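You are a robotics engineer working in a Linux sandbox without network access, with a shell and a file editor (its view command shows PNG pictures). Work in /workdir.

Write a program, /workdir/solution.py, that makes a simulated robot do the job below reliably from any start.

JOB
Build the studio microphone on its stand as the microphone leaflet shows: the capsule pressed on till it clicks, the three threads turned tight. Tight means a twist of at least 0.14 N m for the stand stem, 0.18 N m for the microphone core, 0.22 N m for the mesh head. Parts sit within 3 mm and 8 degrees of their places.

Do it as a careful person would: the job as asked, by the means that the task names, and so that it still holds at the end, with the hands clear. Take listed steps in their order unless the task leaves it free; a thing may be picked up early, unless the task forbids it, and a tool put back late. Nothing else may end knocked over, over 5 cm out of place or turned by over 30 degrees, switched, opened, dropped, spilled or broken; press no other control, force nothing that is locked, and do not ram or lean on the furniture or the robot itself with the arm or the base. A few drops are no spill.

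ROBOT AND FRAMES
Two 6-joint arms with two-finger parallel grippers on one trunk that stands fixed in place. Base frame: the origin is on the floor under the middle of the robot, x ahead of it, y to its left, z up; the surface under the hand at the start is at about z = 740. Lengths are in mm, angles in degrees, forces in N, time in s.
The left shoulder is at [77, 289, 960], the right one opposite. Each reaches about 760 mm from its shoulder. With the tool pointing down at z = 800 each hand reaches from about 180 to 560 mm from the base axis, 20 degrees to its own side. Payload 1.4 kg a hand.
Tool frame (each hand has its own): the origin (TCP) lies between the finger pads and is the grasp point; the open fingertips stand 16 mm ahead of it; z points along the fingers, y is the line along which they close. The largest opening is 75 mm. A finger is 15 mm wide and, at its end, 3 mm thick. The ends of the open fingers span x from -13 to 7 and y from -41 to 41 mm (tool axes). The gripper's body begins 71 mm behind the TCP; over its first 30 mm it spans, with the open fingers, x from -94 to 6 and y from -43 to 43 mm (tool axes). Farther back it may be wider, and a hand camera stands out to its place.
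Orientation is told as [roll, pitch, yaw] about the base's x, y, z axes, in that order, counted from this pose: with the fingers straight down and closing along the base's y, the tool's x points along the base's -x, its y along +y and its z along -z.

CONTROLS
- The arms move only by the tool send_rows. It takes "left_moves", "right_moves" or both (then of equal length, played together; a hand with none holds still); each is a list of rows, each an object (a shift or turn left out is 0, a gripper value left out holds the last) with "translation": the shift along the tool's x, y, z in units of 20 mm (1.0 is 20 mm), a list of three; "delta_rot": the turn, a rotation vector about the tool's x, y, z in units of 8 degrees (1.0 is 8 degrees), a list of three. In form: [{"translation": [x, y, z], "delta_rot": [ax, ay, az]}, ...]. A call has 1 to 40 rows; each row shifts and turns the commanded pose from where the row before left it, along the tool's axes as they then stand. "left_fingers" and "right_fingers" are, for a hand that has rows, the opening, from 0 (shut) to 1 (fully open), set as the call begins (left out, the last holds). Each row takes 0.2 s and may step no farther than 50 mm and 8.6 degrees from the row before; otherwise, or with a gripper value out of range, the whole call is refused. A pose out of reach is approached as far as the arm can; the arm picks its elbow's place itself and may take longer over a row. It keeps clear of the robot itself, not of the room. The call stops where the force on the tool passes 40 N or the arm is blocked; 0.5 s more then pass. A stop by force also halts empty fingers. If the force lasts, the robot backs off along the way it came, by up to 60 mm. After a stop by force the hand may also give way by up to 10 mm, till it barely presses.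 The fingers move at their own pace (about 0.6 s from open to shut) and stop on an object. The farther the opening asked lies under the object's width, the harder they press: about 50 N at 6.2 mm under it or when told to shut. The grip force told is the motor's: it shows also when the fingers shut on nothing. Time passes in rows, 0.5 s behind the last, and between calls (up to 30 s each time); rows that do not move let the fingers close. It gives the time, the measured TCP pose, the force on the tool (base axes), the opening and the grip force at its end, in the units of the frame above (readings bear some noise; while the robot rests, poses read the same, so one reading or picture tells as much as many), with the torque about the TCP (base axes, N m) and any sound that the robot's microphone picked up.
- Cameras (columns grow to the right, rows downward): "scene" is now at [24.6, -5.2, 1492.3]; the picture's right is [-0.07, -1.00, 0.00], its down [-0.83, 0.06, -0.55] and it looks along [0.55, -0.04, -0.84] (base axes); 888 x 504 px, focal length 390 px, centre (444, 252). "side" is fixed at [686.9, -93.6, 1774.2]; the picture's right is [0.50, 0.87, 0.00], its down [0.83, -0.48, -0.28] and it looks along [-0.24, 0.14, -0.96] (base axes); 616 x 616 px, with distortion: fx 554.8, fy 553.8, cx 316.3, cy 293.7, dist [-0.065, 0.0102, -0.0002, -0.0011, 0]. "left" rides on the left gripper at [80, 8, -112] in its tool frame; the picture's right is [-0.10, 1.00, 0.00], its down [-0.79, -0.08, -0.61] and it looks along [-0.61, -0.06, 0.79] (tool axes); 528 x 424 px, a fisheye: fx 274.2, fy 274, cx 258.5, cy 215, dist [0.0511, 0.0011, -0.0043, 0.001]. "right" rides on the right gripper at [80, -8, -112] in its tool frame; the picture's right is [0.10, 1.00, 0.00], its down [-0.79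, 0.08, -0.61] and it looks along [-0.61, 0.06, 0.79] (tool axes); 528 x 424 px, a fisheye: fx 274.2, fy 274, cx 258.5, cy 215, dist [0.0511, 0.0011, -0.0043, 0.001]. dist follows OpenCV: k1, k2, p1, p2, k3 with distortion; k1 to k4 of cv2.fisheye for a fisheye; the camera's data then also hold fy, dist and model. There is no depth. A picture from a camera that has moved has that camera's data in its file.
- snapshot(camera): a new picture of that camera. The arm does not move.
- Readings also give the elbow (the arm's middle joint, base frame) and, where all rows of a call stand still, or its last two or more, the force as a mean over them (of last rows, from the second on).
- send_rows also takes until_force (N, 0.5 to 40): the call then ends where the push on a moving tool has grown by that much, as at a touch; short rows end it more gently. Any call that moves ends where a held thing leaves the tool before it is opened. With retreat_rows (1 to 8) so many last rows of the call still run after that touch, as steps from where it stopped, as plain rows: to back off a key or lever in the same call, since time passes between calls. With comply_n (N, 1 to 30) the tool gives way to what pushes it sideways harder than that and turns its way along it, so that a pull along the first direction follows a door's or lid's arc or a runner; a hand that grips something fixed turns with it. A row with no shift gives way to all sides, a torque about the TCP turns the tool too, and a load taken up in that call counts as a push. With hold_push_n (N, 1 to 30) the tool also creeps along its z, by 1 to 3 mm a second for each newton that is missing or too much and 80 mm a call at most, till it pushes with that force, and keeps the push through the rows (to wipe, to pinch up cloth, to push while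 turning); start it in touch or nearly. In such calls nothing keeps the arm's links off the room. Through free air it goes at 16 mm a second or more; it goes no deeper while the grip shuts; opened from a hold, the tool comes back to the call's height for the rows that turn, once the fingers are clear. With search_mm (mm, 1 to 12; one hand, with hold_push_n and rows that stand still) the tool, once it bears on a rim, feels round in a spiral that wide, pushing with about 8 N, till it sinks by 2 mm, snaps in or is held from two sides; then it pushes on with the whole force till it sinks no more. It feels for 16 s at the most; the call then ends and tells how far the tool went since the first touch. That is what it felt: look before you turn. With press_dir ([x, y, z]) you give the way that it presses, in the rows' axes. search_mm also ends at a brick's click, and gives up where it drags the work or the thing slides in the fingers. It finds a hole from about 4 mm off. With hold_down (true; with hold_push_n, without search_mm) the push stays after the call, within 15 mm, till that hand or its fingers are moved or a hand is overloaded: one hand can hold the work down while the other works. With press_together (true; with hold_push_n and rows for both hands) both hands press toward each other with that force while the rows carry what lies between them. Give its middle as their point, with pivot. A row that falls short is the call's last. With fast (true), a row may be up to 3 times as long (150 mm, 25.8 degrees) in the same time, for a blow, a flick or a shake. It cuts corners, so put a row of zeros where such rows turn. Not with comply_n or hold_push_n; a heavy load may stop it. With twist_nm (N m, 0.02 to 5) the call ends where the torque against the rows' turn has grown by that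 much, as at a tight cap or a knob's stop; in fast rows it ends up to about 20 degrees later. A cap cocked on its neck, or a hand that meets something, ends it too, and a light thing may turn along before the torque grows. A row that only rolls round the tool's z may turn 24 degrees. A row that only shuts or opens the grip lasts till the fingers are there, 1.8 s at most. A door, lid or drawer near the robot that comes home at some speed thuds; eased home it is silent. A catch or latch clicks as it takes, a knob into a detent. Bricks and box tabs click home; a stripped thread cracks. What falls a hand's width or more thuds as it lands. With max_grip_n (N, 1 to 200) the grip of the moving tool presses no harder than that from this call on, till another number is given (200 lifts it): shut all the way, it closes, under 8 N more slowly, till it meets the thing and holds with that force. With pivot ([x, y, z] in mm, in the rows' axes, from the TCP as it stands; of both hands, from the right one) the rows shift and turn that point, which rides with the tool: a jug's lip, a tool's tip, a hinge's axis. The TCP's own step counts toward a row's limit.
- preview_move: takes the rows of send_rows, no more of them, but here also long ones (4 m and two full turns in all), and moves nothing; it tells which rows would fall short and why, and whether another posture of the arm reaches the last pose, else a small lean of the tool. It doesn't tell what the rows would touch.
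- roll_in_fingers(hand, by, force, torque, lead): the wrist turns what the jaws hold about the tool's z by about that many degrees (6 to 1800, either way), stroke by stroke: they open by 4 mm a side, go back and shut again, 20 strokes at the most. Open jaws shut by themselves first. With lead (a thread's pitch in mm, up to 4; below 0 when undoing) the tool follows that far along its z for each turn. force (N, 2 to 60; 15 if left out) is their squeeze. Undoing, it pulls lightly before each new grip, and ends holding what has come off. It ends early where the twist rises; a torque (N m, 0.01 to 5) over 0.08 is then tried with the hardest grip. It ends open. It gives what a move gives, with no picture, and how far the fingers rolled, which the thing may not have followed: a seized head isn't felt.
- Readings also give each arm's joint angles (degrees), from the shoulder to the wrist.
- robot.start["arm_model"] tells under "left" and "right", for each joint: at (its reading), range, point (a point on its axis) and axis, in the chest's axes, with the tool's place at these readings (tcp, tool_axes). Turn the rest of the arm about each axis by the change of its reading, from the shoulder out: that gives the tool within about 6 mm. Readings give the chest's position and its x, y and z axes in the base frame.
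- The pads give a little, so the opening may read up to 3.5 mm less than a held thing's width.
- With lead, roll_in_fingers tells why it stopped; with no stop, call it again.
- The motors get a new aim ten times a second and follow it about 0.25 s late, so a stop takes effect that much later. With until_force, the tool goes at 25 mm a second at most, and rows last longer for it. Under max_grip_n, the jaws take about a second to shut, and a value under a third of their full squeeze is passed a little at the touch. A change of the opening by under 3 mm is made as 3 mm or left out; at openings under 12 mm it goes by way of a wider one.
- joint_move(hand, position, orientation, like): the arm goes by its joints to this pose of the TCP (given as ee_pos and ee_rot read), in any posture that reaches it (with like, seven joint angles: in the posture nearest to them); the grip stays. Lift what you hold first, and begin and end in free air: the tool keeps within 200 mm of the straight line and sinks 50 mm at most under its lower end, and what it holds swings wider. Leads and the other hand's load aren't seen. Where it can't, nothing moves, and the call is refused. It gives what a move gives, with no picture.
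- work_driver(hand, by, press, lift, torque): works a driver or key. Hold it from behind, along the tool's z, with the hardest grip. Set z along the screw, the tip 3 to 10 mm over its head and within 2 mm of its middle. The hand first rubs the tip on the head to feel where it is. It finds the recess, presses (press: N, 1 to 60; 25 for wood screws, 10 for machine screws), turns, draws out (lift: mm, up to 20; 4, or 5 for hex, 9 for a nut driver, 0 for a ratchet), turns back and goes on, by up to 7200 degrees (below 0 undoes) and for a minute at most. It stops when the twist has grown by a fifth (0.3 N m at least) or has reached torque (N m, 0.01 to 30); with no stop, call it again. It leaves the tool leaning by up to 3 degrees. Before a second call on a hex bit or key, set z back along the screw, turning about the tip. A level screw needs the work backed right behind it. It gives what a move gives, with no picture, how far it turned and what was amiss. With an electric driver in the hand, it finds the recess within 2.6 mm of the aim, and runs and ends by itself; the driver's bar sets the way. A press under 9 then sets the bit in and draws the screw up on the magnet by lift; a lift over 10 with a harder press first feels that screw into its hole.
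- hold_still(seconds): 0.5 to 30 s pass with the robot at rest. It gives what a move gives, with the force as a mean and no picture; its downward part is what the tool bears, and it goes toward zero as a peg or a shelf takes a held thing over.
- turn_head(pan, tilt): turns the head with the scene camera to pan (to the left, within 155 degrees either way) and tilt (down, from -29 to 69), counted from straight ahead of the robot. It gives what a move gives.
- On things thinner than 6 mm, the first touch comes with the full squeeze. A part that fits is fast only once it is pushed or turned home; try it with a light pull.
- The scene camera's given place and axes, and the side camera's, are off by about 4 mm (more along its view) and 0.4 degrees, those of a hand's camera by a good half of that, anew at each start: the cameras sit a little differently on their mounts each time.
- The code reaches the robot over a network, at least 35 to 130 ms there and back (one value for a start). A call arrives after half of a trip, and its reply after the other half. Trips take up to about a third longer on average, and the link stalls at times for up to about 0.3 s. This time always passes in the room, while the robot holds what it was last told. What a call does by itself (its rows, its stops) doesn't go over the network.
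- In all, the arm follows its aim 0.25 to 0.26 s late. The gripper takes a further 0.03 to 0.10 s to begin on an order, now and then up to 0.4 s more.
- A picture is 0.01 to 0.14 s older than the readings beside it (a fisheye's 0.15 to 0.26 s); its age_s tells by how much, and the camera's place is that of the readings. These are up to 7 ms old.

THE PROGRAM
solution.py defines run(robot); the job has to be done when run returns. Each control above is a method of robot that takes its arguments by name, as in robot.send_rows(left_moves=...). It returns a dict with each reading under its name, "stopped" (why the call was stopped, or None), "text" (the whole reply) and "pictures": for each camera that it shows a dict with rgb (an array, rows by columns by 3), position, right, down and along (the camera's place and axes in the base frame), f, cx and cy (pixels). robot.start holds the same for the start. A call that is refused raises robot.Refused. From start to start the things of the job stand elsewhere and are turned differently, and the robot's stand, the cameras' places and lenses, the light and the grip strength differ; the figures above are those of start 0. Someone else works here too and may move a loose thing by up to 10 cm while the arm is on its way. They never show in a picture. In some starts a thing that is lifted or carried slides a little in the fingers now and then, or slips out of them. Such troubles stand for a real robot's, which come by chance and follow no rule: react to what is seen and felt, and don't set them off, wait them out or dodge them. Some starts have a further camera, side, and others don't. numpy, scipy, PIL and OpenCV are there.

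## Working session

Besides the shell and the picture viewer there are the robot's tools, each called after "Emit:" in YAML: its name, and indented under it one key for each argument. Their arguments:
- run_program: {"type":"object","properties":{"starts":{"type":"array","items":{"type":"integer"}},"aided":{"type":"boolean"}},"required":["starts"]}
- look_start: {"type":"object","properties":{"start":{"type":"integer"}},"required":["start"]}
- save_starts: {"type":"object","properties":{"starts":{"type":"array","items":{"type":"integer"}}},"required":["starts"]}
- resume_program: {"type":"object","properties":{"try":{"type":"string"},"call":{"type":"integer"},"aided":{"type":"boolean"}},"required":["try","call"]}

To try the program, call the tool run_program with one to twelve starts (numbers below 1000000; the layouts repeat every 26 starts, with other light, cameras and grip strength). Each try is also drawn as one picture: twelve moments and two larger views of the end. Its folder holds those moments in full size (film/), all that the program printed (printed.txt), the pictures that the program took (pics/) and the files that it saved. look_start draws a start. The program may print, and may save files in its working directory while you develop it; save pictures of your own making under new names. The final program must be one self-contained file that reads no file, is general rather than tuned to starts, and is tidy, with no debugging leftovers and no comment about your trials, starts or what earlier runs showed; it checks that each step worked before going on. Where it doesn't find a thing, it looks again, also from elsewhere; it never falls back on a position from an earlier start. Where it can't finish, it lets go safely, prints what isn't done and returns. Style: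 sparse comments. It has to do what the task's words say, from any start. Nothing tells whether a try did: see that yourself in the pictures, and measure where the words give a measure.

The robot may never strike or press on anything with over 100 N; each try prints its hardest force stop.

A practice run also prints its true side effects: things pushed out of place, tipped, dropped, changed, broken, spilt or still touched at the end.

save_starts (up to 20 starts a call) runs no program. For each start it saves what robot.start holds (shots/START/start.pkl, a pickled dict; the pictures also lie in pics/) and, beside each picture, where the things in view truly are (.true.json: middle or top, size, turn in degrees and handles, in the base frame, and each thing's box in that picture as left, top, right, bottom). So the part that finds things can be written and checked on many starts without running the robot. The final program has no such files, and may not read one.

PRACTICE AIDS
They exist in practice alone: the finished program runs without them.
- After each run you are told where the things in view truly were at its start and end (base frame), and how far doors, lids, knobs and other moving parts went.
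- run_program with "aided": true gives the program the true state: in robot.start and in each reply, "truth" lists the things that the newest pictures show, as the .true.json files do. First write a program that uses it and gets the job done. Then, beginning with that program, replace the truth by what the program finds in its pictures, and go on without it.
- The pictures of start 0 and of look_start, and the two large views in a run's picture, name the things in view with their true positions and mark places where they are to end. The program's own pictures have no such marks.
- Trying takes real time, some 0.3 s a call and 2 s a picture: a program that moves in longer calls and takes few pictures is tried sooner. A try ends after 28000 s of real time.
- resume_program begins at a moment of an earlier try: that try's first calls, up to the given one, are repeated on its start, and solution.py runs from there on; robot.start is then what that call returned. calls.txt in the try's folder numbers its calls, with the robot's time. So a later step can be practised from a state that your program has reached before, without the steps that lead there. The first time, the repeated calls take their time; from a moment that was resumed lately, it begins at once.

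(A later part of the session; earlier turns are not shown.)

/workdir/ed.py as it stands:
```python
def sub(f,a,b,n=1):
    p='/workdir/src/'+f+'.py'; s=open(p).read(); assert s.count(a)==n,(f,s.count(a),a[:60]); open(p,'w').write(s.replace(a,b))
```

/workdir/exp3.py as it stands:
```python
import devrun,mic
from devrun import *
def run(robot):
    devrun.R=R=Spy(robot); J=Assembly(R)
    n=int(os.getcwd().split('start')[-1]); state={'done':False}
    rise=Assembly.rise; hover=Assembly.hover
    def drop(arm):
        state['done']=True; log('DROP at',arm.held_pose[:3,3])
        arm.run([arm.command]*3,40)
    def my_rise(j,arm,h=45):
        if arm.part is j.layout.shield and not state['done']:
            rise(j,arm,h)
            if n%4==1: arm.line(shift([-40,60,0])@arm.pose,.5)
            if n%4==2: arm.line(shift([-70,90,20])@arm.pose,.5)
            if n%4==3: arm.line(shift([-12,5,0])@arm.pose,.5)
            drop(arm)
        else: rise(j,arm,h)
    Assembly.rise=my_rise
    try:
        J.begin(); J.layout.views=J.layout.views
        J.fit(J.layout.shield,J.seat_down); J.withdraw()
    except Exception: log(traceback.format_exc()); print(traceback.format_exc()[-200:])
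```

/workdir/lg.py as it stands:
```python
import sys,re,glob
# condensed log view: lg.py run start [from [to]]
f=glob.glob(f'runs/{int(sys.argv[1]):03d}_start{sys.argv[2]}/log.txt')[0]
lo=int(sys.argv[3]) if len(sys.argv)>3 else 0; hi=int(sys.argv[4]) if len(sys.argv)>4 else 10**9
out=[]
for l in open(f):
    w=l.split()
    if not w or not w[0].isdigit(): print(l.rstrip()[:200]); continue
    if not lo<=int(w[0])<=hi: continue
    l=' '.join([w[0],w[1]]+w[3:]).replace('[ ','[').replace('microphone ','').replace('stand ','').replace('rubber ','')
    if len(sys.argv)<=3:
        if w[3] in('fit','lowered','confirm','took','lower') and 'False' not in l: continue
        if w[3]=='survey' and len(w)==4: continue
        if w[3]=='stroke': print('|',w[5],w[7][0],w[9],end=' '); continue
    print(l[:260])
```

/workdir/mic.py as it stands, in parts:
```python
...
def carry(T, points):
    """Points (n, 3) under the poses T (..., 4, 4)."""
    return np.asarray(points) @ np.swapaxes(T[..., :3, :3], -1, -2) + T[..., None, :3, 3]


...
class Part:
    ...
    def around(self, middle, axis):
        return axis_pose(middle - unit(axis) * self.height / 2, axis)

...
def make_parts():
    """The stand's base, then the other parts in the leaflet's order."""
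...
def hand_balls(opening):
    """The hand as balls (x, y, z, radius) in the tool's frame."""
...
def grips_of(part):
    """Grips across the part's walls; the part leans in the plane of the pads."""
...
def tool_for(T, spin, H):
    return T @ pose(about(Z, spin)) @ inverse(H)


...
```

```bash
cd /workdir; cat src/70_steps.py; cat devrun.py; cat build.py
```

```text
# ---------------------------------------------------------------- assembly

# The twist (N m, as reckoned from the wrist's give) at which a thread is tight with some to spare.
TIGHT = 0.38
# How far a thread is sure to run freely, and the finest step in turning it.
THREAD, NOTCH = 1050, 2.5
# Where to aim, off the seen axis, on each try to enter a part.
AIMS = np.vstack([np.zeros(3), heading(np.arange(0, 360, 120.0))])
# The way in which a part feels for its entry, and how hard it presses (N) along it.
SPIRAL = np.r_[1, 2.5, np.linspace(4, 0, 22)][:, None] * heading(100.0 * np.arange(24))
SPIRAL[:, 2] = np.interp(np.arange(24), [0, 4], [3, -1.5])
TOUCH = np.interp(np.arange(24), [2, 6], [0, 1]) * (1 + 0.7 * (-1) ** np.arange(1, 25))


def combinations(*values):
    return np.c_[tuple(grid(*values))].astype(float)


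# How a part may have slid between the pads, and how it may have stuck on the stand.
SLIPS = combinations(np.arange(-12, 13, 1.5), [0], np.arange(-12, 13, 1.5), [0], np.arange(-24, 25, 4), [0])
TILTS = np.arange(-16, 17, 4)


class Assembly(Bench):
    """The steps of the leaflet."""

    def seat_costs(self, part, grips, height, rise):
        """For each arm, grip and spin, how awkward it is to hold the part at this height over its seat."""
        layout, T = self.layout, self.layout.seat(part, height)
        below = [solid for other in layout.stack() if other is not part for solid in other.solids()]
        costs = np.vstack([reach_costs(arm, part.spins, [T], grips, self.solids(part), layout.board, rise) for arm in self.arms])
        return costs + np.array([[0 if shuts_freely(part, T, grip, below) else np.inf] for grip in grips])

    def entry_costs(self, part, grips):
        unseen = np.array([[3 * (not -5 < grip.lean < 65 and part is not self.layout.shield)] for grip in grips])
        return self.seat_costs(part, grips, part.play, part.over + 10 - part.play) + unseen

    def offset(self, part, T):
        """How far the part at T is off its seat's axis, how high over the seat, and how much it tilts."""
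        T = inverse(self.layout.seat(part)) @ T
        return norm(T[:2, 3]), T[2, 3], angle_between(T[:3, 2], Z)

    def attend(self, arm, part, height):
        """Brings the other hand's camera to where it sees the joint from the side."""
        helper, layout = self.other(arm), self.layout
        screens = layout.solids(*layout.stack()) + arm.solids()
        if helper.part is None:
            helper.fingers(70)
        self.face(helper, layout.seat(part, height)[:3, 3], 170, screens, carry(arm.pose, [CAMERA_PLACE])[0], 25)

    def watch(self, hands, part, T):
        """Pictures from these hands, each lined up on the edges where the part at T enters."""
        layout, views = self.layout, [self.look(hand) for hand in hands]
        below = [other for other in layout.stack() if other is not part]
        for hand, view in zip(hands, views):
            hand.model.displace(anchor(view, below, part.solids(T), layout.seat(part, part.entry)[:3, 3]))
            weigh_looks(view, layout.board, [], part.solids(T))
        return views, [solid for other in below for solid in other.solids()]

    def gauge(self, arm):
        """Sees how the held part stands to the stack, and corrects the grip by that."""
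        part = arm.part
        views, below = self.watch([arm, self.other(arm)], part, arm.held_pose)
        spread = np.array([2, 1, 2, 0.7, 3, 0.7 * (part is self.layout.shield)])
        side = np.cross(arm.pose[:3, 1], arm.held_pose[:3, 2])
        find = fit_free(views, part, arm.pose @ squared(arm.grip.H, arm.grip).H, side, below, spread, SLIPS)
        if find.edges < 0.35:
            raise Trouble("the %s doesn't show in the hand as it should" % part.name)
        H = inverse(arm.pose) @ find.pose
        arm.grip = squared(H, arm.grip)._replace(H=H)
        return find.pose

    def inspect(self, arm, part):
        """Sees how the part sits on the stand. Gives its height over the seat and its tilt."""
        if norm(arm.pose[:3, 3] - part.middle()) > 200:
            self.attend(self.other(arm), part, part.height / 2)
        self.attend(arm, part, part.height / 2)
        views, below = self.watch([arm, self.other(arm)], part, part.pose)
        far = combinations([0], [0], np.arange(-1, part.over + 3), TILTS, TILTS, [0])
        find = fit_free(views, part, self.layout.seat(part), X, below, np.array([0.7, 0.7, 3, 2, 2, 0]), far)
        if find.edges + 0.4 * find.colour < 0.4:
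            part.pose, part.fitted = None, False
            raise Trouble("the %s is not on the stand" % part.name)
        part.pose = find.pose
        return self.offset(part, find.pose)[1:]

    def line_up(self, arm, aim):
        """Brings the held part to the pose aim, by sight."""
        for _ in range(4):
            seen = self.gauge(arm)
            T = tool_like(arm.part, aim, arm.grip.H, arm.pose)
            way = arm.model.joints(straight(arm.pose, T))
            if arm.chain.room(way).min() < 0.5 or arm.gap(way, self.obstacles(arm), arm.opening).min() < 0:
                raise Trouble("the %s can't be lined up in this grip" % arm.part.name)
            if norm(seen[:3, 3] - aim[:3, 3]) > 4:
                arm.glide(way)
            arm.settle(T, 0.6, tip=arm.grip.H)
            if norm(seen[:3, 3] - aim[:3, 3]) < 2.5:
                break

    def holding(self, arm, spots):
        """Joint angles that hold the part upright at these spots over its seat."""
        return arm.model.joints(shift(spots) @ tool_like(arm.part, self.layout.seat(arm.part), arm.grip.H, arm.pose))

    def spot(self, arm):
        return arm.held_pose[:3, 3] - self.layout.seat(arm.part)[:3, 3]

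    def feel_in(self, arm, aim):
        """Slides the held part lightly over its entry, in narrowing circles round aim, till it slips in."""
        entry, middle = arm.part.entry, aim
        for _ in range(4):
            q = self.holding(arm, middle + SPIRAL + entry * Z)
            arm.run(q + np.outer(TOUCH, arm.lean(q[-1], -Z)))
            if self.spot(arm)[2] < entry - 1.5:
                break
            middle = middle + np.clip(0.6 * (aim - self.spot(arm)), -1.5, 1.5) * [1, 1, 0]

    def lower(self, arm, force):
        """Lets the held part down till it rests, or bears this force; shakes it where it sticks."""
        part, push, height = arm.part, 0.0, self.spot(arm)[2]
        while height > part.play + 0.5 and push <= force:
            step = 3 if height > part.entry - 6 else 7
            q = self.holding(arm, max(height - step, part.play - 1.2) * Z)
            q = q + arm.lean(q, -push * Z)
            if push >= 1.5 and height > part.play + 1.5:
                arm.run(q + SHAKE)
            else:
                arm.glide(q[None], 0.3)
            last, height = height, self.spot(arm)[2]
            push = push + 1.5 if last - height < 0.8 else max(0, push - 0.75)

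    def leave(self, arm):
        """Lets go of the part on the stand."""
        part = arm.part
        part.pose, part.fitted, part.doubt = self.layout.seat(part, part.play), True, 0
        part.turned, part.clicked = 0, False
        arm.release()
        self.rise(arm, 50)

    def put_on(self, part):
        """Fetches the part and sets it on the stand. Gives the arm, which then hovers over it."""
        layout = self.layout
        arm = self.fetch(part, self.entry_costs(part, grips_of(part)).min(-1))
        spin = part.spins[self.entry_costs(part, [arm.grip])[self.arms.index(arm), 0].argmin()]
        self.hover(arm, tool_for(layout.seat(part, part.over + 8), spin, arm.grip.H), 10)
        self.attend(arm, part, part.entry)
        for aim in AIMS:
            self.line_up(arm, shift(aim) @ layout.seat(part, part.entry + 4))
            self.feel_in(arm, aim)
            self.lower(arm, 1.5 if part.radius > 2 * part.height else 4.5)
            off, height, tilt = self.offset(part, self.gauge(arm))
            if height < max(part.play + 1.5, part.entry - 4) and off < 5:
                self.leave(arm)
                return arm
            arm.line(lifted(arm.pose, part.entry + 8 - height), 0.3)
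        raise Trouble("the %s doesn't enter" % part.name)

    def regrips(self, part, height):
        """Upright grips on the part as it sits on the stand, and their costs for each arm and spin."""
        grips = [grip for grip in grips_of(part) if -5 < grip.lean < 65]
        costs = self.seat_costs(part, grips, height, 0) + np.array([[grip.cost] for grip in grips])
        if not np.isfinite(costs.min()):
            raise Trouble("no hand reaches the %s on the stand" % part.name)
        return grips, costs

    def reach(self, arm, part, grip, T):
        """Brings the open fingers round the part on the stand."""
        arm.fingers(grip.width + 2 * MARGIN)
        self.hover(arm, T, 60)
        self.watch([arm], part, part.pose)
        self.descend(arm, T, 60)

    def stroke(self, arm, part, way, pace):
        """Turns the part along way, pressing lightly, till it is tight; pace at a time where the thread may end.

        Gives the waypoint reached, and whether it is tight.
        """
        at, twist = 0, 0
        while at < len(way) - 1 and twist < TIGHT:
            step = NOTCH if twist > 0.2 else np.clip(THREAD - part.turned, pace, 30)
            last, at = at, min(len(way) - 1, at + int(step / NOTCH))
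            part.turned += NOTCH * (at - last)
            arm.run([q + arm.lean(q, -3 * Z) for q in way[at:last:-3][::-1]])
            twist = -arm.effort()[5]
        return at, twist >= TIGHT

    def screw(self, arm, part):
        """Turns the part, grip by grip, till it is tight twice running, and checks that it is down."""
        grips, costs = self.regrips(part, 2)
        spans = strokes(costs)
        costs = 300 / (spans + 1) + np.array([[grip.cost + abs(grip.lean - 10) / 25] for grip in grips])
        hand, index, spin = cheapest(costs)
        arm, grip, angles = self.arms[hand], grips[index], np.arange(5, spans[hand, index, spin] - 4, NOTCH)
        if len(angles) * NOTCH < 30:
            raise Trouble("no hand has room to turn the %s" % part.name)
        tools = tool_for(self.layout.seat(part, 2), part.spins[spin] - angles, grip.H)
        at, tight, limit = len(tools) // 2, 0, part.turned + 1.5 * THREAD
        self.reach(arm, part, grip, tools[at])
        while tight < (2 if part.turned > THREAD - 60 else 4) and part.turned < limit:
            way = arm.model.joints(tools)
            arm.glide(way[at::-1], 1)
            arm.settle(tools[0], 1.5, 1)
            arm.squeeze(min(45, 1100 / grip.width), grip.width)
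            at, stopped = self.stroke(arm, part, way, NOTCH * (2 - tight))
            arm.release()
            tight = stopped * (1 + tight * (at * NOTCH < 45))
        self.rise(arm, 60)
        height, tilt = self.inspect(arm, part)
        if tight < 2 or height > (3.2 if part.turned > THREAD - 60 else 2) or tilt > 5:
            raise Trouble("the %s is not screwed down tight" % part.name)

    def push(self, part):
        """Takes hold of the part on the stand and pushes it down, harder each time, till it clicks. Gives the arm."""
        grips, costs = self.regrips(part, part.play)
        tools = tool_for(self.layout.seat(part, part.play), part.spins, np.array([grip.H for grip in grips])[:, None])
        for hand, index, spin in np.argwhere(np.isfinite(costs)):
            arm = self.arms[hand]
            q = arm.model.joints(tools[index, spin])
            lead = arm.lean(q, -36 * Z)
            costs[hand, index, spin] += norm(lead) / 10 + max(0, 5 - arm.chain.room(q + lead))
        hand, index, spin = cheapest(costs)
        arm = self.arms[hand]
        self.reach(arm, part, grips[index], tools[index, spin])
        arm.squeeze(45, grips[index].width)
        rest, ramp = arm.q, np.interp(np.arange(1, 24), [0, 10, 13, 21], [0, 1, 1, 0])
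        for force in (22, 28, 33):
            with suppress(Trouble):
                arm.run(rest + np.outer(ramp, arm.lean(rest, -force * Z)))
            part.clicked = any(sound in str(arm.reply.get("heard")) for sound in ("snap", "click"))
            if part.clicked or arm.reply["stopped"]:
                break
        arm.release()
        self.rise(arm, 50)
        return arm

    def press(self, arm, part):
        """Presses the part on, and checks that it has clicked or else is plainly down."""
        height, tilt = self.inspect(arm if part.clicked else self.push(part), part)
        if height > (2.5 if part.clicked else 0.6):
            part.clicked = False
            raise Trouble("the %s is not pressed home" % part.name)

    def seat_down(self, arm, part):
        """Sees that a loose-fitting part is down. Where it is cocked, the pads square it and it slides on."""
        for attempt in range(5):
            height, tilt = self.inspect(arm, part)
            if height < (2 if part.round else 3) and tilt < 5:
                return
            height = max(0, self.offset(part, shift(part.middle() - part.height / 2 * Z))[1])
            grips, costs = self.regrips(part, height)
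            lean = bearing(part.pose[:3, 2] @ self.layout.seat(part)[:3, :3]) + 45 * (attempt > 1) * attempt
            costs = costs + 3 * np.cos(np.radians(part.spins - lean)) ** 2
            hand, index, spin = cheapest(costs)
            arm, T = self.arms[hand], self.layout.seat(part, height)
            self.reach(arm, part, grips[index], tool_for(T, part.spins[spin], grips[index].H))
            part.pose, part.fitted = T, False
            arm.take(part, grips[index])
            self.lower(arm, 1.5 * (1 + attempt))
            self.leave(arm)
        raise Trouble("the %s doesn't go down" % part.name)

    def let_go(self, arm):
        """Leaves a held part on the stand if it has entered, and else on the board; then clears the hand."""
        part, layout = arm.part, self.layout
        if part is not None and arm.opening > 1.5:
            arm.grip = arm.grip._replace(width=arm.opening)
            off, height, _ = self.offset(part, arm.held_pose)
            if off < 8 and height < part.entry - 2:
                return self.leave(arm)
            self.rise(arm, 30)
            return self.put_down(arm, resting_places(part, layout.board, self.solids(), [arm]))
        if arm.shut:
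            arm.release()
        self.rise(arm, 50)

    def withdraw(self):
        """Empties both hands and parks them."""
        for arm in self.arms:
            if not arm.parked() or arm.part is not None:
                with suppress(*self.mishaps):
                    self.let_go(arm)
        for arm in self.arms:
            with suppress(*self.mishaps):
                self.park(arm)
        for arm in self.arms:
            self.park(arm)
            arm.go_home()

    def recover(self, part):
        """Clears the hands after a mishap. A part that left them may have dropped into its place, or into its holder."""
        layout = self.layout
        self.withdraw()
        if part.pose is None and part.released is not None:
            if self.offset(part, part.released)[0] < 25:
                part.pose, part.fitted = layout.seat(part, part.play), True
            elif part is layout.shield and norm((part.released - layout.holder)[:2, 3]) < 25:
                part.pose = layout.holder
        if part.fitted:
            with suppress(Trouble):
                self.inspect(self.arms[0], part)
        if not part.fitted:
            self.survey()

    def fit(self, part, finish):
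        """One step of the leaflet, with several tries."""
        self.tried = []
        for attempt in range(6):
            try:
                if attempt:
                    self.recover(part)
                elif not self.layout.views:
                    self.survey()
                finish(self.arms[0] if part.fitted else self.put_on(part), part)
                part.pose = self.layout.seat(part)
                return
            except self.mishaps as trouble:
                print("Trouble with the %s: %s." % (part.name, trouble))
        raise Trouble("the %s could not be fitted" % part.name)

    def build(self, done):
        self.begin()
        steps = self.screw, self.seat_down, self.screw, self.seat_down, self.seat_down, self.press, self.screw, self.seat_down
        for part, finish in zip(self.layout.parts, steps):
            self.fit(part, finish)
            done.append(part.name)


def run(robot):
    job, done = Assembly(robot), []
    try:
        job.build(done)
    except job.mishaps as trouble:
        print("Not done: %s. Still to fit: %s." % (trouble, ", ".join(p.name for p in make_parts()[1 + len(done):])))
    else:
        print("The microphone is built.")
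    if job.layout is not None:
        try:
            job.withdraw()
        except job.mishaps as trouble:
            print("The hands are not parked: %s." % trouble)
from dev import *
import mic, traceback, os
class Spy:
    def __init__(s,robot):
        s.r=robot; s.start=robot.start; s.Refused=robot.Refused; s.tr=truth(robot.start); s.calls=0; s.t=0; s.pic=None; s.npic=0; s.seen={}
    def __getattr__(s,k):
        f=getattr(s.r,k)
        def call(**kw):
            r=f(**kw); s.calls+=1; s.t=r.get('time',s.t); t=truth(r)
            for n,x in t.items():
                if n in s.tr and n in NAMES.values() and norm(np.array(x['centre'])-s.tr[n]['centre'])>12 and not any(NAMES[p]==n for p in TOUCHED): log('   MOVED',n,s.tr[n]['centre'],x['centre'])
                s.seen[n]=s.calls
            s.tr.update(t)
            if k=='snapshot': s.pic=r['pictures'][kw['camera']]
            for q in r:
                if 'out of reach' in q: log('   !!',q,r[q])
            if r.get('heard') or r.get('stopped'): log('   !!',r.get('heard'),r.get('stopped'))
            return r
        return call
R=None; TOUCHED=set(); T0=time.time(); DUMP=[]; J=None
def log(*a):
    with open('log.txt','a') as f: print('%4d %4.0f %4.0f'%(R.calls,R.t,time.time()-T0),*a,file=f)
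def tshow(p,rel=True):
    t=R.tr.get(NAMES[p.name]); b=R.tr.get(NAMES['stand base'])
    if not t or not b: return ''
    c=np.array(t['centre'],float)
    if rel: c=c-[*b['centre'][:2],752]-p.seat[:3,3]-[0,0,p.height/2]
    return 'TRUE%s %s y%.0f t%.0f'%('' if R.seen.get(NAMES[p.name],0)>=R.calls-2 else '(old)',c,t['yaw'],t['tilt'])
def bshow(p,T):
    S=J.layout.seat(p); return '%s tilt %s'%(p.middle(T)-p.middle(S),np.degrees(T[:2,2]))
def wrap(cls,name,before=None,after=None):
    f=getattr(cls,name)
    def g(*a,**k):
        if before: before(*a,**k)
        r=f(*a,**k)
        if after: after(r,*a,**k)
        return r
    setattr(cls,name,g)
def off():
    b=R.tr.get(NAMES['stand base']); return J.layout.base.pose[:3,3]-[*b['centre'][:2],752] if b else 0
def perr_(p):
    t=R.tr.get(NAMES[p.name])
    if p.pose is None: return 'None'
    if not t: return '%s ax %s'%(p.middle(),p.pose[:3,2])
    d,e=terr(p,p.pose,t,off()); return 'err %s %.0fdeg'%(d,e)
wrap(Layout,'survey',after=lambda r,L,v:log('survey',*['%s:%s'%(p.name.split()[-1],perr_(p)) for p in L.loose() if p.pose is None or (R.tr and norm(terr(p,p.pose,R.tr[NAMES[p.name]],off())[0])>8)]))
wrap(Layout,'seek',after=lambda r,L,p,s:log('seek',p.name,perr_(p)))
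HERE=['']
def _fr(f,v,p,T,b,s,reach,*a):
    if reach==0.8: HERE[0]='e%.2f c%.2f s%.0f'%(f.edges,f.colour,f.score)
wrap(mic,'fit_resting',after=_fr)
wrap(Layout,'confirm',before=lambda *a:HERE.__setitem__(0,''),after=lambda r,L,p,v:log('confirm',p.name,r,HERE[0],perr_(p),tshow(p,False)))
wrap(mic,'plan_move',after=lambda m,p,*a:log('plan',p.name,m.arm.side,'lean %.0f w %.0f'%(m.grip.lean,m.grip.width),m.grip.H[:3,3],'cost %.1f spin %.0f askew %.0f'%(m.grip.cost,m.spin,angle_between(m.askew[:3,2],m.grip.H[:3,2])),None if m.target is None else (m.target[:3,3],m.target[:3,2])))
wrap(Arm,'take',before=lambda a,p,g:TOUCHED.add(p.name),after=lambda r,a,p,g:log('took',p.name,'w %.1f'%a.opening,'lean %.1f'%a.grip.lean,a.grip.H[:3,3],'F',a.reply[a.side+'_gripper_force']))
def _look(v,b,a): v.raw=R.pic; v.T0=v.T.copy(); v.side=a.side
wrap(Bench,'look',after=_look)
wrap(mic,'anchor',after=lambda r,v,*a:setattr(v,'anch',r))
def _free(f,views,p,T,side,solids,spread,far):
    log('  fit',p.name,'prior',bshow(p,T),'->',bshow(p,f.pose),'e %.2f c %.2f'%(f.edges,f.colour),'anch',*[getattr(v,'anch',None) for v in views],tshow(p))
    if SAVE:
        DUMP.append(dict(call=R.calls,name=p.name,T=T,side=side,spread=spread,found=f.pose,held=p.held,truth=dict(R.tr),base=J.layout.base.pose,board=J.layout.board,stack={q.name:q.pose for q in J.layout.stack()},
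            views=[dict(raw={k:x for k,x in v.raw.items()},T0=v.T0,T=v.T,covered=np.packbits(v.covered>0),white=v.white,side=v.side) for v in views]))
wrap(mic,'fit_free',after=_free)
wrap(Assembly,'lower',before=lambda j,a,*k:log(' lower from',bshow(a.part,a.held_pose)),after=lambda r,j,a,*k:log(' lowered',bshow(a.part,a.held_pose),'effort',a.effort()))
def _fb(j,a,aim): j.c0=R.calls
wrap(Assembly,'feel_in',before=_fb,after=lambda r,j,a,aim:log(' felt',a.part.name,R.calls-j.c0,j.spot(a)-a.part.entry*Z,'w %.1f'%a.opening))
wrap(Assembly,'stroke',after=lambda r,j,a,p,w,pace:log('  stroke',a.side,2.5*r[0],p.turned,r[1],'M %.2f w %.1f'%(-a.effort()[5],a.opening)))
wrap(Assembly,'reach',before=lambda j,a,p,g,T:log(' reach',a.side,p.name,'lean %.0f'%g.lean,g.H[:3,3],g.width))
def _tr(s,*a):
    Exception.__init__(s,*a)
    if R: log('  TROUBLE',*a,'<',*[f.name for f in traceback.extract_stack()[::-1] if f.filename.endswith('mic.py')][:6])
Trouble.__init__=_tr
def _pr(*a):
    if sys.exc_info()[0] and not isinstance(sys.exc_info()[1],Trouble): log(traceback.format_exc()[-900:])
    log('PRINT',*a); print(*a)
mic.print=_pr
wrap(Assembly,'withdraw',before=lambda j:log('withdraw'))
def _fit(r,j,p,f): log('DONE',p.name,tshow(p),'real %.0f'%(time.time()-T0))
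wrap(Assembly,'fit',after=_fit)
def _init(r,j,robot):
    global J; J=j
wrap(Assembly,'__init__',after=_init)
def _gbj(a):
    l=a.command-a.q
    if np.abs(l).max()>1: log('   LEAD at park',a.side,l)
wrap(Arm,'go_home',before=_gbj)
SAVE=True
def run(robot,upto=None):
    global R; R=Spy(robot)
    try: mic.run(R)
    except Exception: log(traceback.format_exc()); print(traceback.format_exc()[-200:])
    finally:
        if SAVE: pickle.dump(DUMP,open('dump.pkl','wb'))
        import resource; print('calls',R.calls,'sim %.0f real %.0f cpu %.0f MB %.0f'%(R.t,time.time()-T0,time.process_time(),resource.getrusage(resource.RUSAGE_SELF).ru_maxrss/1024))
import glob,sys
s=''.join(open(f).read() for f in sorted(glob.glob('/workdir/src/*.py')))
open('/workdir/mic.py','w').write(s)
if len(sys.argv)>1: open('/workdir/solution.py','w').write(s)
```

```bash
cd /workdir; python3 - <<'E'
from ed import sub
sub('37_sight','[ways] * (part.height > part.radius))','[ways] * int(part.height > part.radius))')
E
python3 build.py; cat solution.py | head -5
```

```text
import sys
sys.path.insert(0,'/workdir')
from exp3 import run
```

Emit:
run_program:
  starts: [4,9,6,15]
  aided: true

```text
start 4: the program ran to its end; ended at 232 s after 92 calls; force stops 0; side effects: none; picture: runs/048_start4/film.png
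truly, at the start (base frame, mm): rubber damper middle [330.0, 138.0, 754.0], turned -80.0 degrees; microphone sleeve middle [414.0, 209.0, 776.0], turned -97.0 degrees; trim ring middle [349.0, -77.0, 756.0], turned 156.0 degrees; pop shield middle [542.0, -210.0, 852.0], turned -90.0 degrees; stand stem middle [455.0, 153.0, 764.0], turned -92.0 degrees; microphone core middle [621.0, 298.0, 766.0], turned 2.0 degrees; microphone capsule middle [399.0, -157.0, 762.0], turned -107.0 degrees; mesh head middle [488.0, -82.0, 775.0], turned 95.0 degrees; microphone stand base middle [480.0, 30.0, 768.0], turned -90.0 degrees; microphone work board middle [470.0, 30.0, 754.0], turned -90.0 degrees; folded orange t-shirt middle [463.0, -410.0, 771.0], turned -89.0 degrees; folded orange t-shirt middle [473.0, -406.0, 750.0], turned -91.0 degrees
truly, at the end (base frame, mm): rubber damper middle [330.0, 138.0, 754.0], turned -80.0 degrees; microphone sleeve middle [414.0, 209.0, 776.0], turned -97.0 degrees; trim ring middle [349.0, -77.0, 756.0], turned 156.0 degrees; pop shield middle [649.0, -215.0, 752.0], turned -96.0 degrees; stand stem middle [455.0, 153.0, 764.0], turned -92.0 degrees; microphone core middle [621.0, 298.0, 766.0], turned 2.0 degrees; microphone capsule middle [399.0, -157.0, 762.0], turned -107.0 degrees; mesh head middle [488.0, -82.0, 775.0], turned 95.0 degrees; microphone stand base middle [480.0, 30.0, 768.0], turned -90.0 degrees; microphone work board middle [470.0, 30.0, 754.0], turned -90.0 degrees
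Trouble with the pop shield: the pop shield slipped in the fingers.
Trouble with the pop shield: the pop shield doesn't show in the hand as it should.
Trouble with the pop shield: the pop shield doesn't show in the hand as it should.
Trouble with the pop shield: the pop shield doesn't show in the hand as it should.
Trouble with the pop shield: the pop shield doesn't show in the hand as it should.
Trouble with the pop shield: the pop shield doesn't show in the hand as it should.
rkdir/devrun.py", line 35, in g
    r=f(*a,**k)
  File "/workdir/mic.py", line 2181, in fit
    raise Trouble("the %s could not be fitted" % part.name)
mic.Trouble: the pop shield could not be fitted

start 9: the program ran to its end; ended at 240 s after 94 calls; force stops 0; side effects: none; picture: runs/048_start9/film.png
truly, at the start (base frame, mm): rubber damper middle [431.0, 344.0, 757.0], turned 2.0 degrees; microphone sleeve middle [403.0, 181.0, 776.0], turned 84.0 degrees; trim ring middle [399.0, 8.0, 756.0], turned 44.0 degrees; pop shield middle [592.0, -160.0, 852.0], turned -90.0 degrees; stand stem middle [605.0, 393.0, 764.0], turned -176.0 degrees; microphone core middle [497.0, 378.0, 771.0], turned 175.0 degrees; microphone capsule middle [465.0, -84.0, 762.0], turned 39.0 degrees; mesh head middle [651.0, 192.0, 775.0], turned -177.0 degrees; microphone stand base middle [530.0, 80.0, 768.0], turned -90.0 degrees; microphone work board middle [520.0, 80.0, 754.0], turned -90.0 degrees
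truly, at the end (base frame, mm): rubber damper middle [431.0, 344.0, 757.0], turned 2.0 degrees; microphone sleeve middle [403.0, 181.0, 776.0], turned 84.0 degrees; trim ring middle [399.0, 8.0, 756.0], turned 44.0 degrees; pop shield middle [533.0, -142.0, 762.0], turned -150.0 degrees; stand stem middle [605.0, 393.0, 764.0], turned -176.0 degrees; microphone core middle [497.0, 378.0, 771.0], turned 175.0 degrees; microphone capsule middle [465.0, -84.0, 762.0], turned 39.0 degrees; mesh head middle [651.0, 192.0, 775.0], turned -177.0 degrees; microphone stand base middle [530.0, 80.0, 768.0], turned -90.0 degrees; microphone work board middle [520.0, 80.0, 754.0], turned -90.0 degrees
Trouble with the pop shield: the pop shield slipped in the fingers.
Trouble with the pop shield: the pop shield doesn't show in the hand as it should.
Trouble with the pop shield: the pop shield doesn't show in the hand as it should.
Trouble with the pop shield: the pop shield doesn't show in the hand as it should.
Trouble with the pop shield: the pop shield doesn't show in the hand as it should.
Trouble with the pop shield: the pop shield doesn't show in the hand as it should.
rkdir/devrun.py", line 35, in g
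    r=f(*a,**k)
  File "/workdir/mic.py", line 2181, in fit
    raise Trouble("the %s could not be fitted" % part.name)
mic.Trouble: the pop shield could not be fitted

start 6: the program ran to its end; ended at 237 s after 93 calls; force stops 0; side effects: none; picture: runs/048_start6/film.png
truly, at the start (base frame, mm): rubber damper middle [497.0, 349.0, 753.0], turned -62.0 degrees; microphone sleeve middle [363.0, 290.0, 776.0], turned 0.0 degrees; trim ring middle [444.0, -242.0, 756.0], turned 157.0 degrees; pop shield middle [492.0, -210.0, 852.0], turned -90.0 degrees; stand stem middle [434.0, 253.0, 764.0], turned -90.0 degrees; microphone core middle [541.0, 205.0, 771.0], turned 80.0 degrees; microphone capsule middle [515.0, -136.0, 762.0], turned -27.0 degrees; mesh head middle [549.0, 7.0, 775.0], turned -93.0 degrees; microphone stand base middle [430.0, 30.0, 768.0], turned -90.0 degrees; microphone work board middle [420.0, 30.0, 754.0], turned -90.0 degrees
truly, at the end (base frame, mm): rubber damper middle [497.0, 349.0, 753.0], turned -62.0 degrees; microphone sleeve middle [363.0, 290.0, 776.0], turned 0.0 degrees; trim ring middle [444.0, -242.0, 756.0], turned 157.0 degrees; pop shield middle [434.0, -93.0, 764.0], turned 158.0 degrees; stand stem middle [434.0, 253.0, 764.0], turned -90.0 degrees; microphone core middle [541.0, 205.0, 771.0], turned 80.0 degrees; microphone capsule middle [515.0, -136.0, 762.0], turned -27.0 degrees; mesh head middle [549.0, 7.0, 775.0], turned -93.0 degrees; microphone stand base middle [430.0, 30.0, 768.0], turned -90.0 degrees; microphone work board middle [420.0, 30.0, 754.0], turned -90.0 degrees
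Trouble with the pop shield: the pop shield slipped in the fingers.
Trouble with the pop shield: the pop shield doesn't show in the hand as it should.
Trouble with the pop shield: the pop shield doesn't show in the hand as it should.
Trouble with the pop shield: the pop shield doesn't show in the hand as it should.
Trouble with the pop shield: the pop shield doesn't show in the hand as it should.
Trouble with the pop shield: the pop shield can't be lined up in this grip.
rkdir/devrun.py", line 35, in g
    r=f(*a,**k)
  File "/workdir/mic.py", line 2181, in fit
    raise Trouble("the %s could not be fitted" % part.name)
mic.Trouble: the pop shield could not be fitted

start 15: the program ran to its end; ended at 244 s after 92 calls; force stops 0; side effects: none; picture: runs/048_start15/film.png
truly, at the start (base frame, mm): rubber damper middle [341.0, 101.0, 757.0], turned -59.0 degrees; microphone sleeve middle [644.0, 248.0, 761.0], turned -84.0 degrees; trim ring middle [329.0, -87.0, 754.0], turned -101.0 degrees; pop shield middle [542.0, -160.0, 852.0], turned -90.0 degrees; stand stem middle [460.0, 219.0, 764.0], turned 60.0 degrees; microphone core middle [320.0, 311.0, 766.0], turned -171.0 degrees; microphone capsule middle [589.0, -65.0, 762.0], turned -99.0 degrees; mesh head middle [473.0, -93.0, 775.0], turned 126.0 degrees; microphone stand base middle [480.0, 80.0, 768.0], turned -90.0 degrees; microphone work board middle [470.0, 80.0, 754.0], turned -90.0 degrees; folded orange t-shirt middle [463.0, -360.0, 771.0], turned -89.0 degrees; folded orange t-shirt middle [473.0, -356.0, 750.0], turned -91.0 degrees; earplug case middle [480.0, -645.0, 749.0], turned -2.0 degrees
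truly, at the end (base frame, mm): rubber damper middle [341.0, 101.0, 757.0], turned -59.0 degrees; microphone sleeve middle [644.0, 248.0, 761.0], turned -84.0 degrees; trim ring middle [329.0, -87.0, 754.0], turned -101.0 degrees; pop shield middle [552.0, -157.0, 771.0], turned -90.0 degrees; stand stem middle [460.0, 219.0, 764.0], turned 60.0 degrees; microphone core middle [322.0, 312.0, 766.0], turned -177.0 degrees; microphone capsule middle [589.0, -65.0, 762.0], turned -99.0 degrees; mesh head middle [473.0, -93.0, 775.0], turned 126.0 degrees; microphone stand base middle [480.0, 80.0, 768.0], turned -90.0 degrees; microphone work board middle [470.0, 80.0, 754.0], turned -90.0 degrees
Trouble with the pop shield: the pop shield slipped in the fingers.
Trouble with the pop shield: the pop shield doesn't show in the hand as it should.
Trouble with the pop shield: the pop shield doesn't show in the hand as it should.
Trouble with the pop shield: the pop shield doesn't show in the hand as it should.
Trouble with the pop shield: the pop shield doesn't show in the hand as it should.
Trouble with the pop shield: the pop shield doesn't show in the hand as it should.
rkdir/devrun.py", line 35, in g
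    r=f(*a,**k)
  File "/workdir/mic.py", line 2181, in fit
    raise Trouble("the %s could not be fitted" % part.name)
mic.Trouble: the pop shield could not be fitted
```

```bash
cd /workdir; python3 lg.py 048 4 | cut -c1-220 | head -50
```

```text
5 4 survey stem:None
17 34 seek stem err [0. -1.6 0.9] 2deg
19 49 plan pop shield right lean 60 w 14 [70.4 0. 50.3] cost 0.2 spin 0 askew 0 None
28 71 DROP at [536.7 -202.5 794.7]
29 72 TROUBLE the pop shield slipped in the fingers < run pick fetch put_on fit
29 72 PRINT Trouble with the pop shield: the pop shield slipped in the fingers.
29 72 withdraw
30 75 TROUBLE there is no place to put the pop shield down < put_down let_go withdraw recover fit
40 97 TROUBLE the pop shield doesn't show in the hand as it should < gauge line_up put_on fit
40 97 PRINT Trouble with the pop shield: the pop shield doesn't show in the hand as it should.
40 97 withdraw
42 102 TROUBLE there is no place to put the pop shield down < put_down let_go withdraw recover fit
53 130 TROUBLE the pop shield doesn't show in the hand as it should < gauge line_up put_on fit
53 130 PRINT Trouble with the pop shield: the pop shield doesn't show in the hand as it should.
53 130 withdraw
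55 136 TROUBLE there is no place to put the pop shield down < put_down let_go withdraw recover fit
66 165 TROUBLE the pop shield doesn't show in the hand as it should < gauge line_up put_on fit
66 165 PRINT Trouble with the pop shield: the pop shield doesn't show in the hand as it should.
66 165 withdraw
68 171 TROUBLE there is no place to put the pop shield down < put_down let_go withdraw recover fit
79 199 TROUBLE the pop shield doesn't show in the hand as it should < gauge line_up put_on fit
79 199 PRINT Trouble with the pop shield: the pop shield doesn't show in the hand as it should.
79 199 withdraw
81 205 TROUBLE there is no place to put the pop shield down < put_down let_go withdraw recover fit
92 232 TROUBLE the pop shield doesn't show in the hand as it should < gauge line_up put_on fit
92 232 PRINT Trouble with the pop shield: the pop shield doesn't show in the hand as it should.
92 232 TROUBLE the pop shield could not be fitted < fit
92 232 Traceback (most recent call last):
  File "/workdir/exp3.py", line 21, in run
    J.fit(J.layout.shield,J.seat_down); J.withdraw()
    ~~~~~^^^^^^^^^^^^^^^^^^^^^^^^^^^^^
  File "/workdir/devrun.py", line 35, in g
    r=f(*a,**k)
  File "/workdir/mic.py", line 2181, in fit
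    raise Trouble("the %s could not be fitted" % part.name)
mic.Trouble: the pop shield could not be fitted
```

```bash
cd /workdir; grep -l "slipped" runs/0[34]*/log.txt | while read f; do echo $f; grep -n "slipped in\|took" $f | grep -v PRINT | awk '{print "   ",$1,$2,$3,$5,$6,$7,$8,$9}' | grep -B1 slipped; done 2>/dev/null | head -60; ls runs | tail -50 | tr '\n' ' '
```

```text
runs/039_start19/log.txt
    83: 402 918 withdraw ~~~~~~~~~~~~~~^^^^ | File "/workdir/mic.py",
    98: raise Trouble("the slipped in the fingers" %
    99:mic.Trouble: the rubber slipped in the fingers 
runs/039_start3/log.txt
    87: 422 941 withdraw ~~~~~~~~~~~~~~^^^^ | File "/workdir/mic.py",
    103: raise Trouble("the slipped in the fingers" %
    104:mic.Trouble: the rubber slipped in the fingers 
runs/048_start15/log.txt
    9: 26 76 took pop shield w 13.2
    11: 29 80 TROUBLE the pop shield slipped
runs/048_start4/log.txt
    8: 27 69 took pop shield w 13.4
    10: 29 72 TROUBLE the pop shield slipped
runs/048_start6/log.txt
    8: 27 70 took pop shield w 13.2
    10: 30 76 TROUBLE the pop shield slipped
runs/048_start9/log.txt
    8: 28 70 took pop shield w 13.4
    10: 31 76 TROUBLE the pop shield slipped
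033_start2 033_start4 033_start6 034_start6 035_start3 035_start6 036_start3 037_start3 037_start7 038_start0 038_start13 038_start3 038_start8 039_start0 039_start13 039_start19 039_start3 040_start19 040_start3 041_start3 042_start0 042_start19 042_start3 042_start6 043_start1 043_start10 043_start19 043_start2 043_start21 043_start23 043_start3 043_start4 044_start10 045_start11 045_start12 045_start14 045_start21 045_start3 045_start5 045_start7 045_start9 046_start3 047_start15 047_start4 047_start6 047_start9 048_start15 048_start4 048_start6 048_start9 
```

```bash
cd /workdir; for f in runs/04[35]*/log.txt runs/038*/log.txt runs/034*/log.txt; do echo "$f: $(grep -c took $f) takes; $(grep TROUBLE $f | cut -c1-110 | tr '\n' '|')"; done
```

```text
runs/043_start1/log.txt: 8 takes; 
runs/043_start10/log.txt: 10 takes;  475 1088 1296   TROUBLE the left hand was stopped: stopped in row 4 (right hand): the force on the tool passe|
runs/043_start19/log.txt: 12 takes;  658 1471 1760   TROUBLE the mesh head doesn't enter < put_on fit build run|
runs/043_start2/log.txt: 10 takes;  248  594  765   TROUBLE the left hand was stopped: stopped in row 6 (left hand): the held thing left the tool|
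runs/043_start21/log.txt: 6 takes;  518 1189 1467   TROUBLE no grip on the capsule leads to its place < plan_move fetch put_on fit build run| 533 1240 1520   TROUBLE no grip on the capsule leads to its place < plan_move fetch put_on fit build run| 547 1291 1576   TROUBLE no grip on the capsule leads to its place < plan_move fetch put_on fit build run| 554 1314 1599   TROUBLE no grip on the capsule leads to its place < plan_move fetch put_on fit build run| 561 1337 1621   TROUBLE no grip on the capsule leads to its place < plan_move fetch put_on fit build run| 561 1337 1621   TROUBLE the capsule could not be fitted < fit build run|
runs/043_start23/log.txt: 11 takes;  159  333  396   TROUBLE the stand stem is not screwed down tight < screw fit build run|
runs/043_start3/log.txt: 8 takes;  522 1188 1384   TROUBLE the capsule is not on the stand < inspect press fit build run|1020 2423 2744   TROUBLE the capsule is not to be found < find fetch put_on fit build run|1105 2657 3006   TROUBLE no grip on the capsule leads to its place < plan_move fetch put_on fit build run|1124 2729 3077   TROUBLE the right hand was stopped: stopped in row 9 (right hand): the held thing left the to|1259 3071 3464   TROUBLE the capsule is not to be found < find fetch put_on fit build run|1259 3071 3464   TROUBLE the capsule could not be fitted < fit build run|
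runs/043_start4/log.txt: 15 takes;  810 1761 1950   TROUBLE the pop shield doesn't go down < seat_down fit build run|
runs/045_start11/log.txt: 8 takes; 
runs/045_start12/log.txt: 9 takes;  354  779 1113   TROUBLE a move of the left hand fell short (out of reach) < halt run follow travel face atten|
runs/045_start14/log.txt: 8 takes; 
runs/045_start21/log.txt: 10 takes; 
runs/045_start3/log.txt: 5 takes;   29   75  121   TROUBLE a move of the left hand fell short (stopped in row 6 (left hand): the held thing left|  43  105  156   TROUBLE the stand stem is not on the stand < inspect recover fit build run| 287  648  905   TROUBLE a move of the left hand fell short (stopped in row 7 (left hand): the held thing left| 300  678  940   TROUBLE the microphone core is not on the stand < inspect recover fit build run| 429 1019 1447   TROUBLE the microphone core is not to be found < find fetch put_on fit build run| 436 1055 1479   TROUBLE the microphone core is not on the stand < inspect recover fit build run| 565 1397 1958   TROUBLE the microphone core is not to be found < find fetch put_on fit build run| 572 1431 1985   TROUBLE the microphone core is not on the stand < inspect recover fit build run| 701 1766 2390   TROUBLE the microphone core is not to be found < find fetch put_on fit build run| 708 1799 2422   TROUBLE the microphone core is not on the stand < inspect recover fit build run| 837 2139 2828   TROUBLE the microphone core is not to be found < find fetch put_on fit build run| 844 2173 2851   TROUBLE the microphone core is not on the stand < inspect recover fit build run| 973 2507 3205   TROUBLE the microphone core is not to be found < find fetch put_on fit build run| 973 2507 3205   TROUBLE the microphone core could not be fitted < fit build run|
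runs/045_start5/log.txt: 10 takes; 
runs/045_start7/log.txt: 8 takes; 
runs/045_start9/log.txt: 8 takes; 
runs/038_start0/log.txt: 11 takes; 
runs/038_start13/log.txt: 10 takes; 
runs/038_start3/log.txt: 8 takes; 
runs/038_start8/log.txt: 10 takes; 
runs/034_start6/log.txt: 10 takes; 
```

```bash
cd /workdir; cat fake.py | head -70; python3 - <<'E'
from ed import sub
sub('10_geometry','np.where(np.abs(z[..., 2:]) > 0.9, X, Z)))','np.where(np.abs(z[..., 2:]) > 0.9, X, -Z)))')
E
python3 build.py; grep -n "axis_pose" src/*.py; python3 - <<'E'
from mic import *
p=make_parts()[-1]
np.set_printoptions(precision=1,suppress=True)
T=p.around(np.array([0,0,3.5]),X); print(T)
for g in grips_of(p):
    if g.width==14 and 50<=g.lean<=130 and g.lean%10==0 and g.H[1,1]>0:
        tool=tool_for(T,0,g.H); b=hand_balls(27); low=(carry(tool,b[:,:3])[:,2]-b[:,3]).min()
        print(g.lean,g.H[:3,3],'%.2f low %.1f'%(g.cost,low))
E
```

```text
"""Planning-only dry run with perfect kinematics and stubbed vision."""
from dev import *
import mic,json,glob,traceback,multiprocessing as mp,os
def layout_truth(s):
    tr={}
    for f in glob.glob('/workdir/shots/%d/pics/*.true.json'%s): tr.update({t['name']:t for t in json.load(open(f))['things']})
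    return tr
class Refused(Exception): pass
class Fake:
    Refused=Refused
    def __init__(s,n):
        s.start=pickle.load(open('/workdir/shots/%d/start.pkl'%n,'rb')); s.T={}; s.w={'left':75,'right':75}; s.t=0; s.width=0; s.calls=0
        for h in s.w: s.T[h]=pose(Rotation.from_euler("xyz",s.start[h+"_ee_rot"],degrees=True).as_matrix()@TOOL_DOWN,s.start[h+'_ee_pos'])
    def reply(s):
        r={'stopped':None,'heard':'snap','time':s.t}; s.calls+=1
        for h,T in s.T.items(): r[h+'_ee_pos']=T[:3,3]; r[h+'_ee_rot']=Rotation.from_matrix(T[:3,:3]@TOOL_DOWN).as_euler('xyz',degrees=True); r[h+'_gripper_width']=s.w[h]
        return r
    def joint_move(s,hand,position,orientation): s.T[hand]=pose(TOOL_DOWN,position); s.t+=1; return s.reply()
    def send_rows(s,**k):
        for h in s.T:
            for row in k.get(h+'_moves',[]):
                assert norm(np.array(row['translation']))<=2.5 and norm(np.array(row['delta_rot']))<=8.6/8
                s.T[h]=s.T[h]@pose(turn(np.array(row['delta_rot'])*8),np.array(row['translation'])*20); s.t+=.2
            if h+'_fingers' in k: s.w[h]=k[h+'_fingers']*75 or s.width-1
        s.t+=.6; return s.reply()
mic.FRICTION=np.zeros(6)+1e-9
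class Dry(Assembly):
    def begin(s):
        for a in s.arms: a.go_home()
        s.layout=L=Layout(s.board)
        for p in L.parts[:-1]: p.pose=p.rest(s.poses[p.name](p)[None],s.board)[0]; p.doubt=1
        L.confirm=lambda p,v:setattr(p,'doubt',0) or True; L.note=lambda v:None; L.base.doubt=.5
        s.sweep(2)
    def survey(s):
        for a in s.arms: s.park(a)
        for p in s.layout.loose():
            if p.pose is None: raise RuntimeError('lost '+p.name)
    def look(s,a): return None
    def watch(s,*a): return None,None
    def gauge(s,arm): return arm.held_pose
    def face(s,arm,*a,**k):
        ok=Assembly.face(s,arm,*a,**k)
        if not ok: s.txt+=' NOFACE'
        return ok
    def inspect(s,arm,part):
        s.attend(arm,part,part.height/2); part.pose=s.layout.seat(part); return 0,0
    def stroke(s,arm,part,way,pace):
        arm.effort=lambda:np.r_[0,0,0,0,0,-.5*(part.turned>1085)]
        if part.turned==0: s.txt+=' S%.0f'%(len(way)*2.5)
        return Assembly.stroke(s,arm,part,way,pace)
    def pick(s,part,m):
        s.txt+=' %s%.0f/%.0f'%(m.arm.side[0],m.grip.lean,m.grip.width)+('a%.0f'%angle_between(m.askew[:3,2],m.grip.H[:3,2]))*bool(abs(m.askew[1,2])>.01)+('' if m.target is None else '>%s'%'LU'[int(m.target[2,2]>.9)])
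        w=m.arm.way_out; m.arm.fingers(m.grip.width+13); n=len(w(tool_for(m.start,m.spin,m.askew),45,s.obstacles(m.arm))); s.txt+='W%d'%n*(n<17)
        return Assembly.pick(s,part,m)
    def fit(s,part,f):
        s.txt+='\n   '+part.name.split()[-1]+':'; t=time.process_time()
        try: Assembly.fit(s,part,f)
        except Trouble as e:
            s.txt+=' FAILED'; part.pose=s.layout.seat(part); part.fitted=True
        s.txt+=' (%.0fs)'%(time.process_time()-t)
_sq=Arm.squeeze
def sq(a,f,w): a.robot.width=w; _sq(a,f,w)
Arm.squeeze=sq
Arm.lean=lambda a,q,f,t=0:np.zeros(6)
CUR=[]
def _pr(*a): CUR[-1].txt+=' [%s @%s]'%(sys.exc_info()[1],'<'.join(f.name for f in traceback.extract_tb(sys.exc_info()[2])[::-1][:4]))
mic.print=_pr
mic.anchor=lambda *a:np.zeros(3)
def make(n,jit=0):
    rng=np.random.default_rng(n); tr=layout_truth(n%26); J=Dry(Fake(n%26)); J.txt=''; CUR.append(J)
src/10_geometry.py:105:def axis_pose(origin, axis):
src/30_parts.py:137:        return axis_pose(middle - unit(axis) * self.height / 2, axis)
src/35_room.py:57:    return Solid(axis_pose((a + b) / 2, b - a), (radius, norm(b - a) / 2 + 0.7 * radius), 14)
src/37_sight.py:192:    steps = np.c_[tuple(grid(*[np.linspace(-reach, reach, 41)] * 2))] @ axis_pose(focus, focus - view.eye)[:3, :2].T
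[[  0.    0.    1.  -99.5]
 [  0.    1.    0.    0. ]
 [ -1.    0.    0.    3.5]
 [  0.    0.    0.    1. ]]
60.0 [44.4  0.  35.3] 0.55 low -5.7
60.0 [54.8  0.  41.3] 0.42 low -5.7
60.0 [65.2  0.  47.3] 0.29 low -5.7
60.0 [70.4  0.  50.3] 0.22 low -5.7
60.0 [77.3  0.  54.3] 0.88 low -5.7
70.0 [39.3  0.  15. ] 1.13 low -13.5
70.0 [47.2  0.  28.5] 0.58 low -3.5
70.0 [58.4  0.  32.6] 0.45 low -3.5
70.0 [69.7  0.  36.7] 0.32 low -3.5
70.0 [77.2  0.  39.4] 0.23 low -3.5
70.0 [82.9  0.  41.5] 0.72 low -3.5
80.0 [38.3  0.  11.4] 1.60 low -9.1
80.0 [49.1  0.  19.4] 0.63 low -3.1
80.0 [60.9  0.  21.4] 0.50 low -3.1
80.0 [72.7  0.  23.5] 0.36 low -3.1
80.0 [80.6  0.  24.9] 0.28 low -3.1
80.0 [86.5  0.  26. ] 0.72 low -3.1
90.0 [37.  0. 12.] 2.01 low -0.8
90.0 [49.  0. 12.] 0.63 low -0.8
90.0 [61.  0. 12.] 0.50 low -0.8
90.0 [73.  0. 12.] 0.36 low -0.8
90.0 [83.  0. 12.] 0.25 low -0.8
90.0 [87.  0. 12.] 0.58 low -0.8
100.0 [35.5  0.   4.9] 2.24 low -2.5
100.0 [47.3  0.   2.8] 0.58 low -2.5
100.0 [59.1  0.   0.7] 0.45 low -2.5
100.0 [71.   0.  -1.4] 0.32 low -2.5
100.0 [80.8  0.  -3.1] 0.21 low -2.5
100.0 [84.4  0.  -5.8] 0.36 low -4.5
110.0 [43.7  0.  -5.9] 0.63 low -4.3
110.0 [ 55.   0. -10.] 0.45 low -4.3
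110.0 [ 66.3   0.  -14.1] 0.32 low -4.3
110.0 [ 77.6   0.  -18.2] 0.19 low -4.3
110.0 [ 79.4   0.  -18.9] 0.27 low -4.3
120.0 [ 38.4   0.  -13.7] 0.69 low -6.2
120.0 [ 48.8   0.  -19.7] 0.42 low -6.2
120.0 [ 59.2   0.  -25.7] 0.29 low -6.2
120.0 [ 69.5   0.  -31.7] 0.16 low -6.2
120.0 [ 71.3   0.  -32.7] 0.16 low -6.2
130.0 [ 32.7   0.  -18.7] 1.00 low -6.1
130.0 [ 40.7   0.  -27.9] 0.41 low -8.1
130.0 [ 49.8   0.  -35.6] 0.28 low -8.1
130.0 [ 59.    0.  -43.3] 0.15 low -8.1
130.0 [ 62.1   0.  -45.9] 0.10 low -8.1
```

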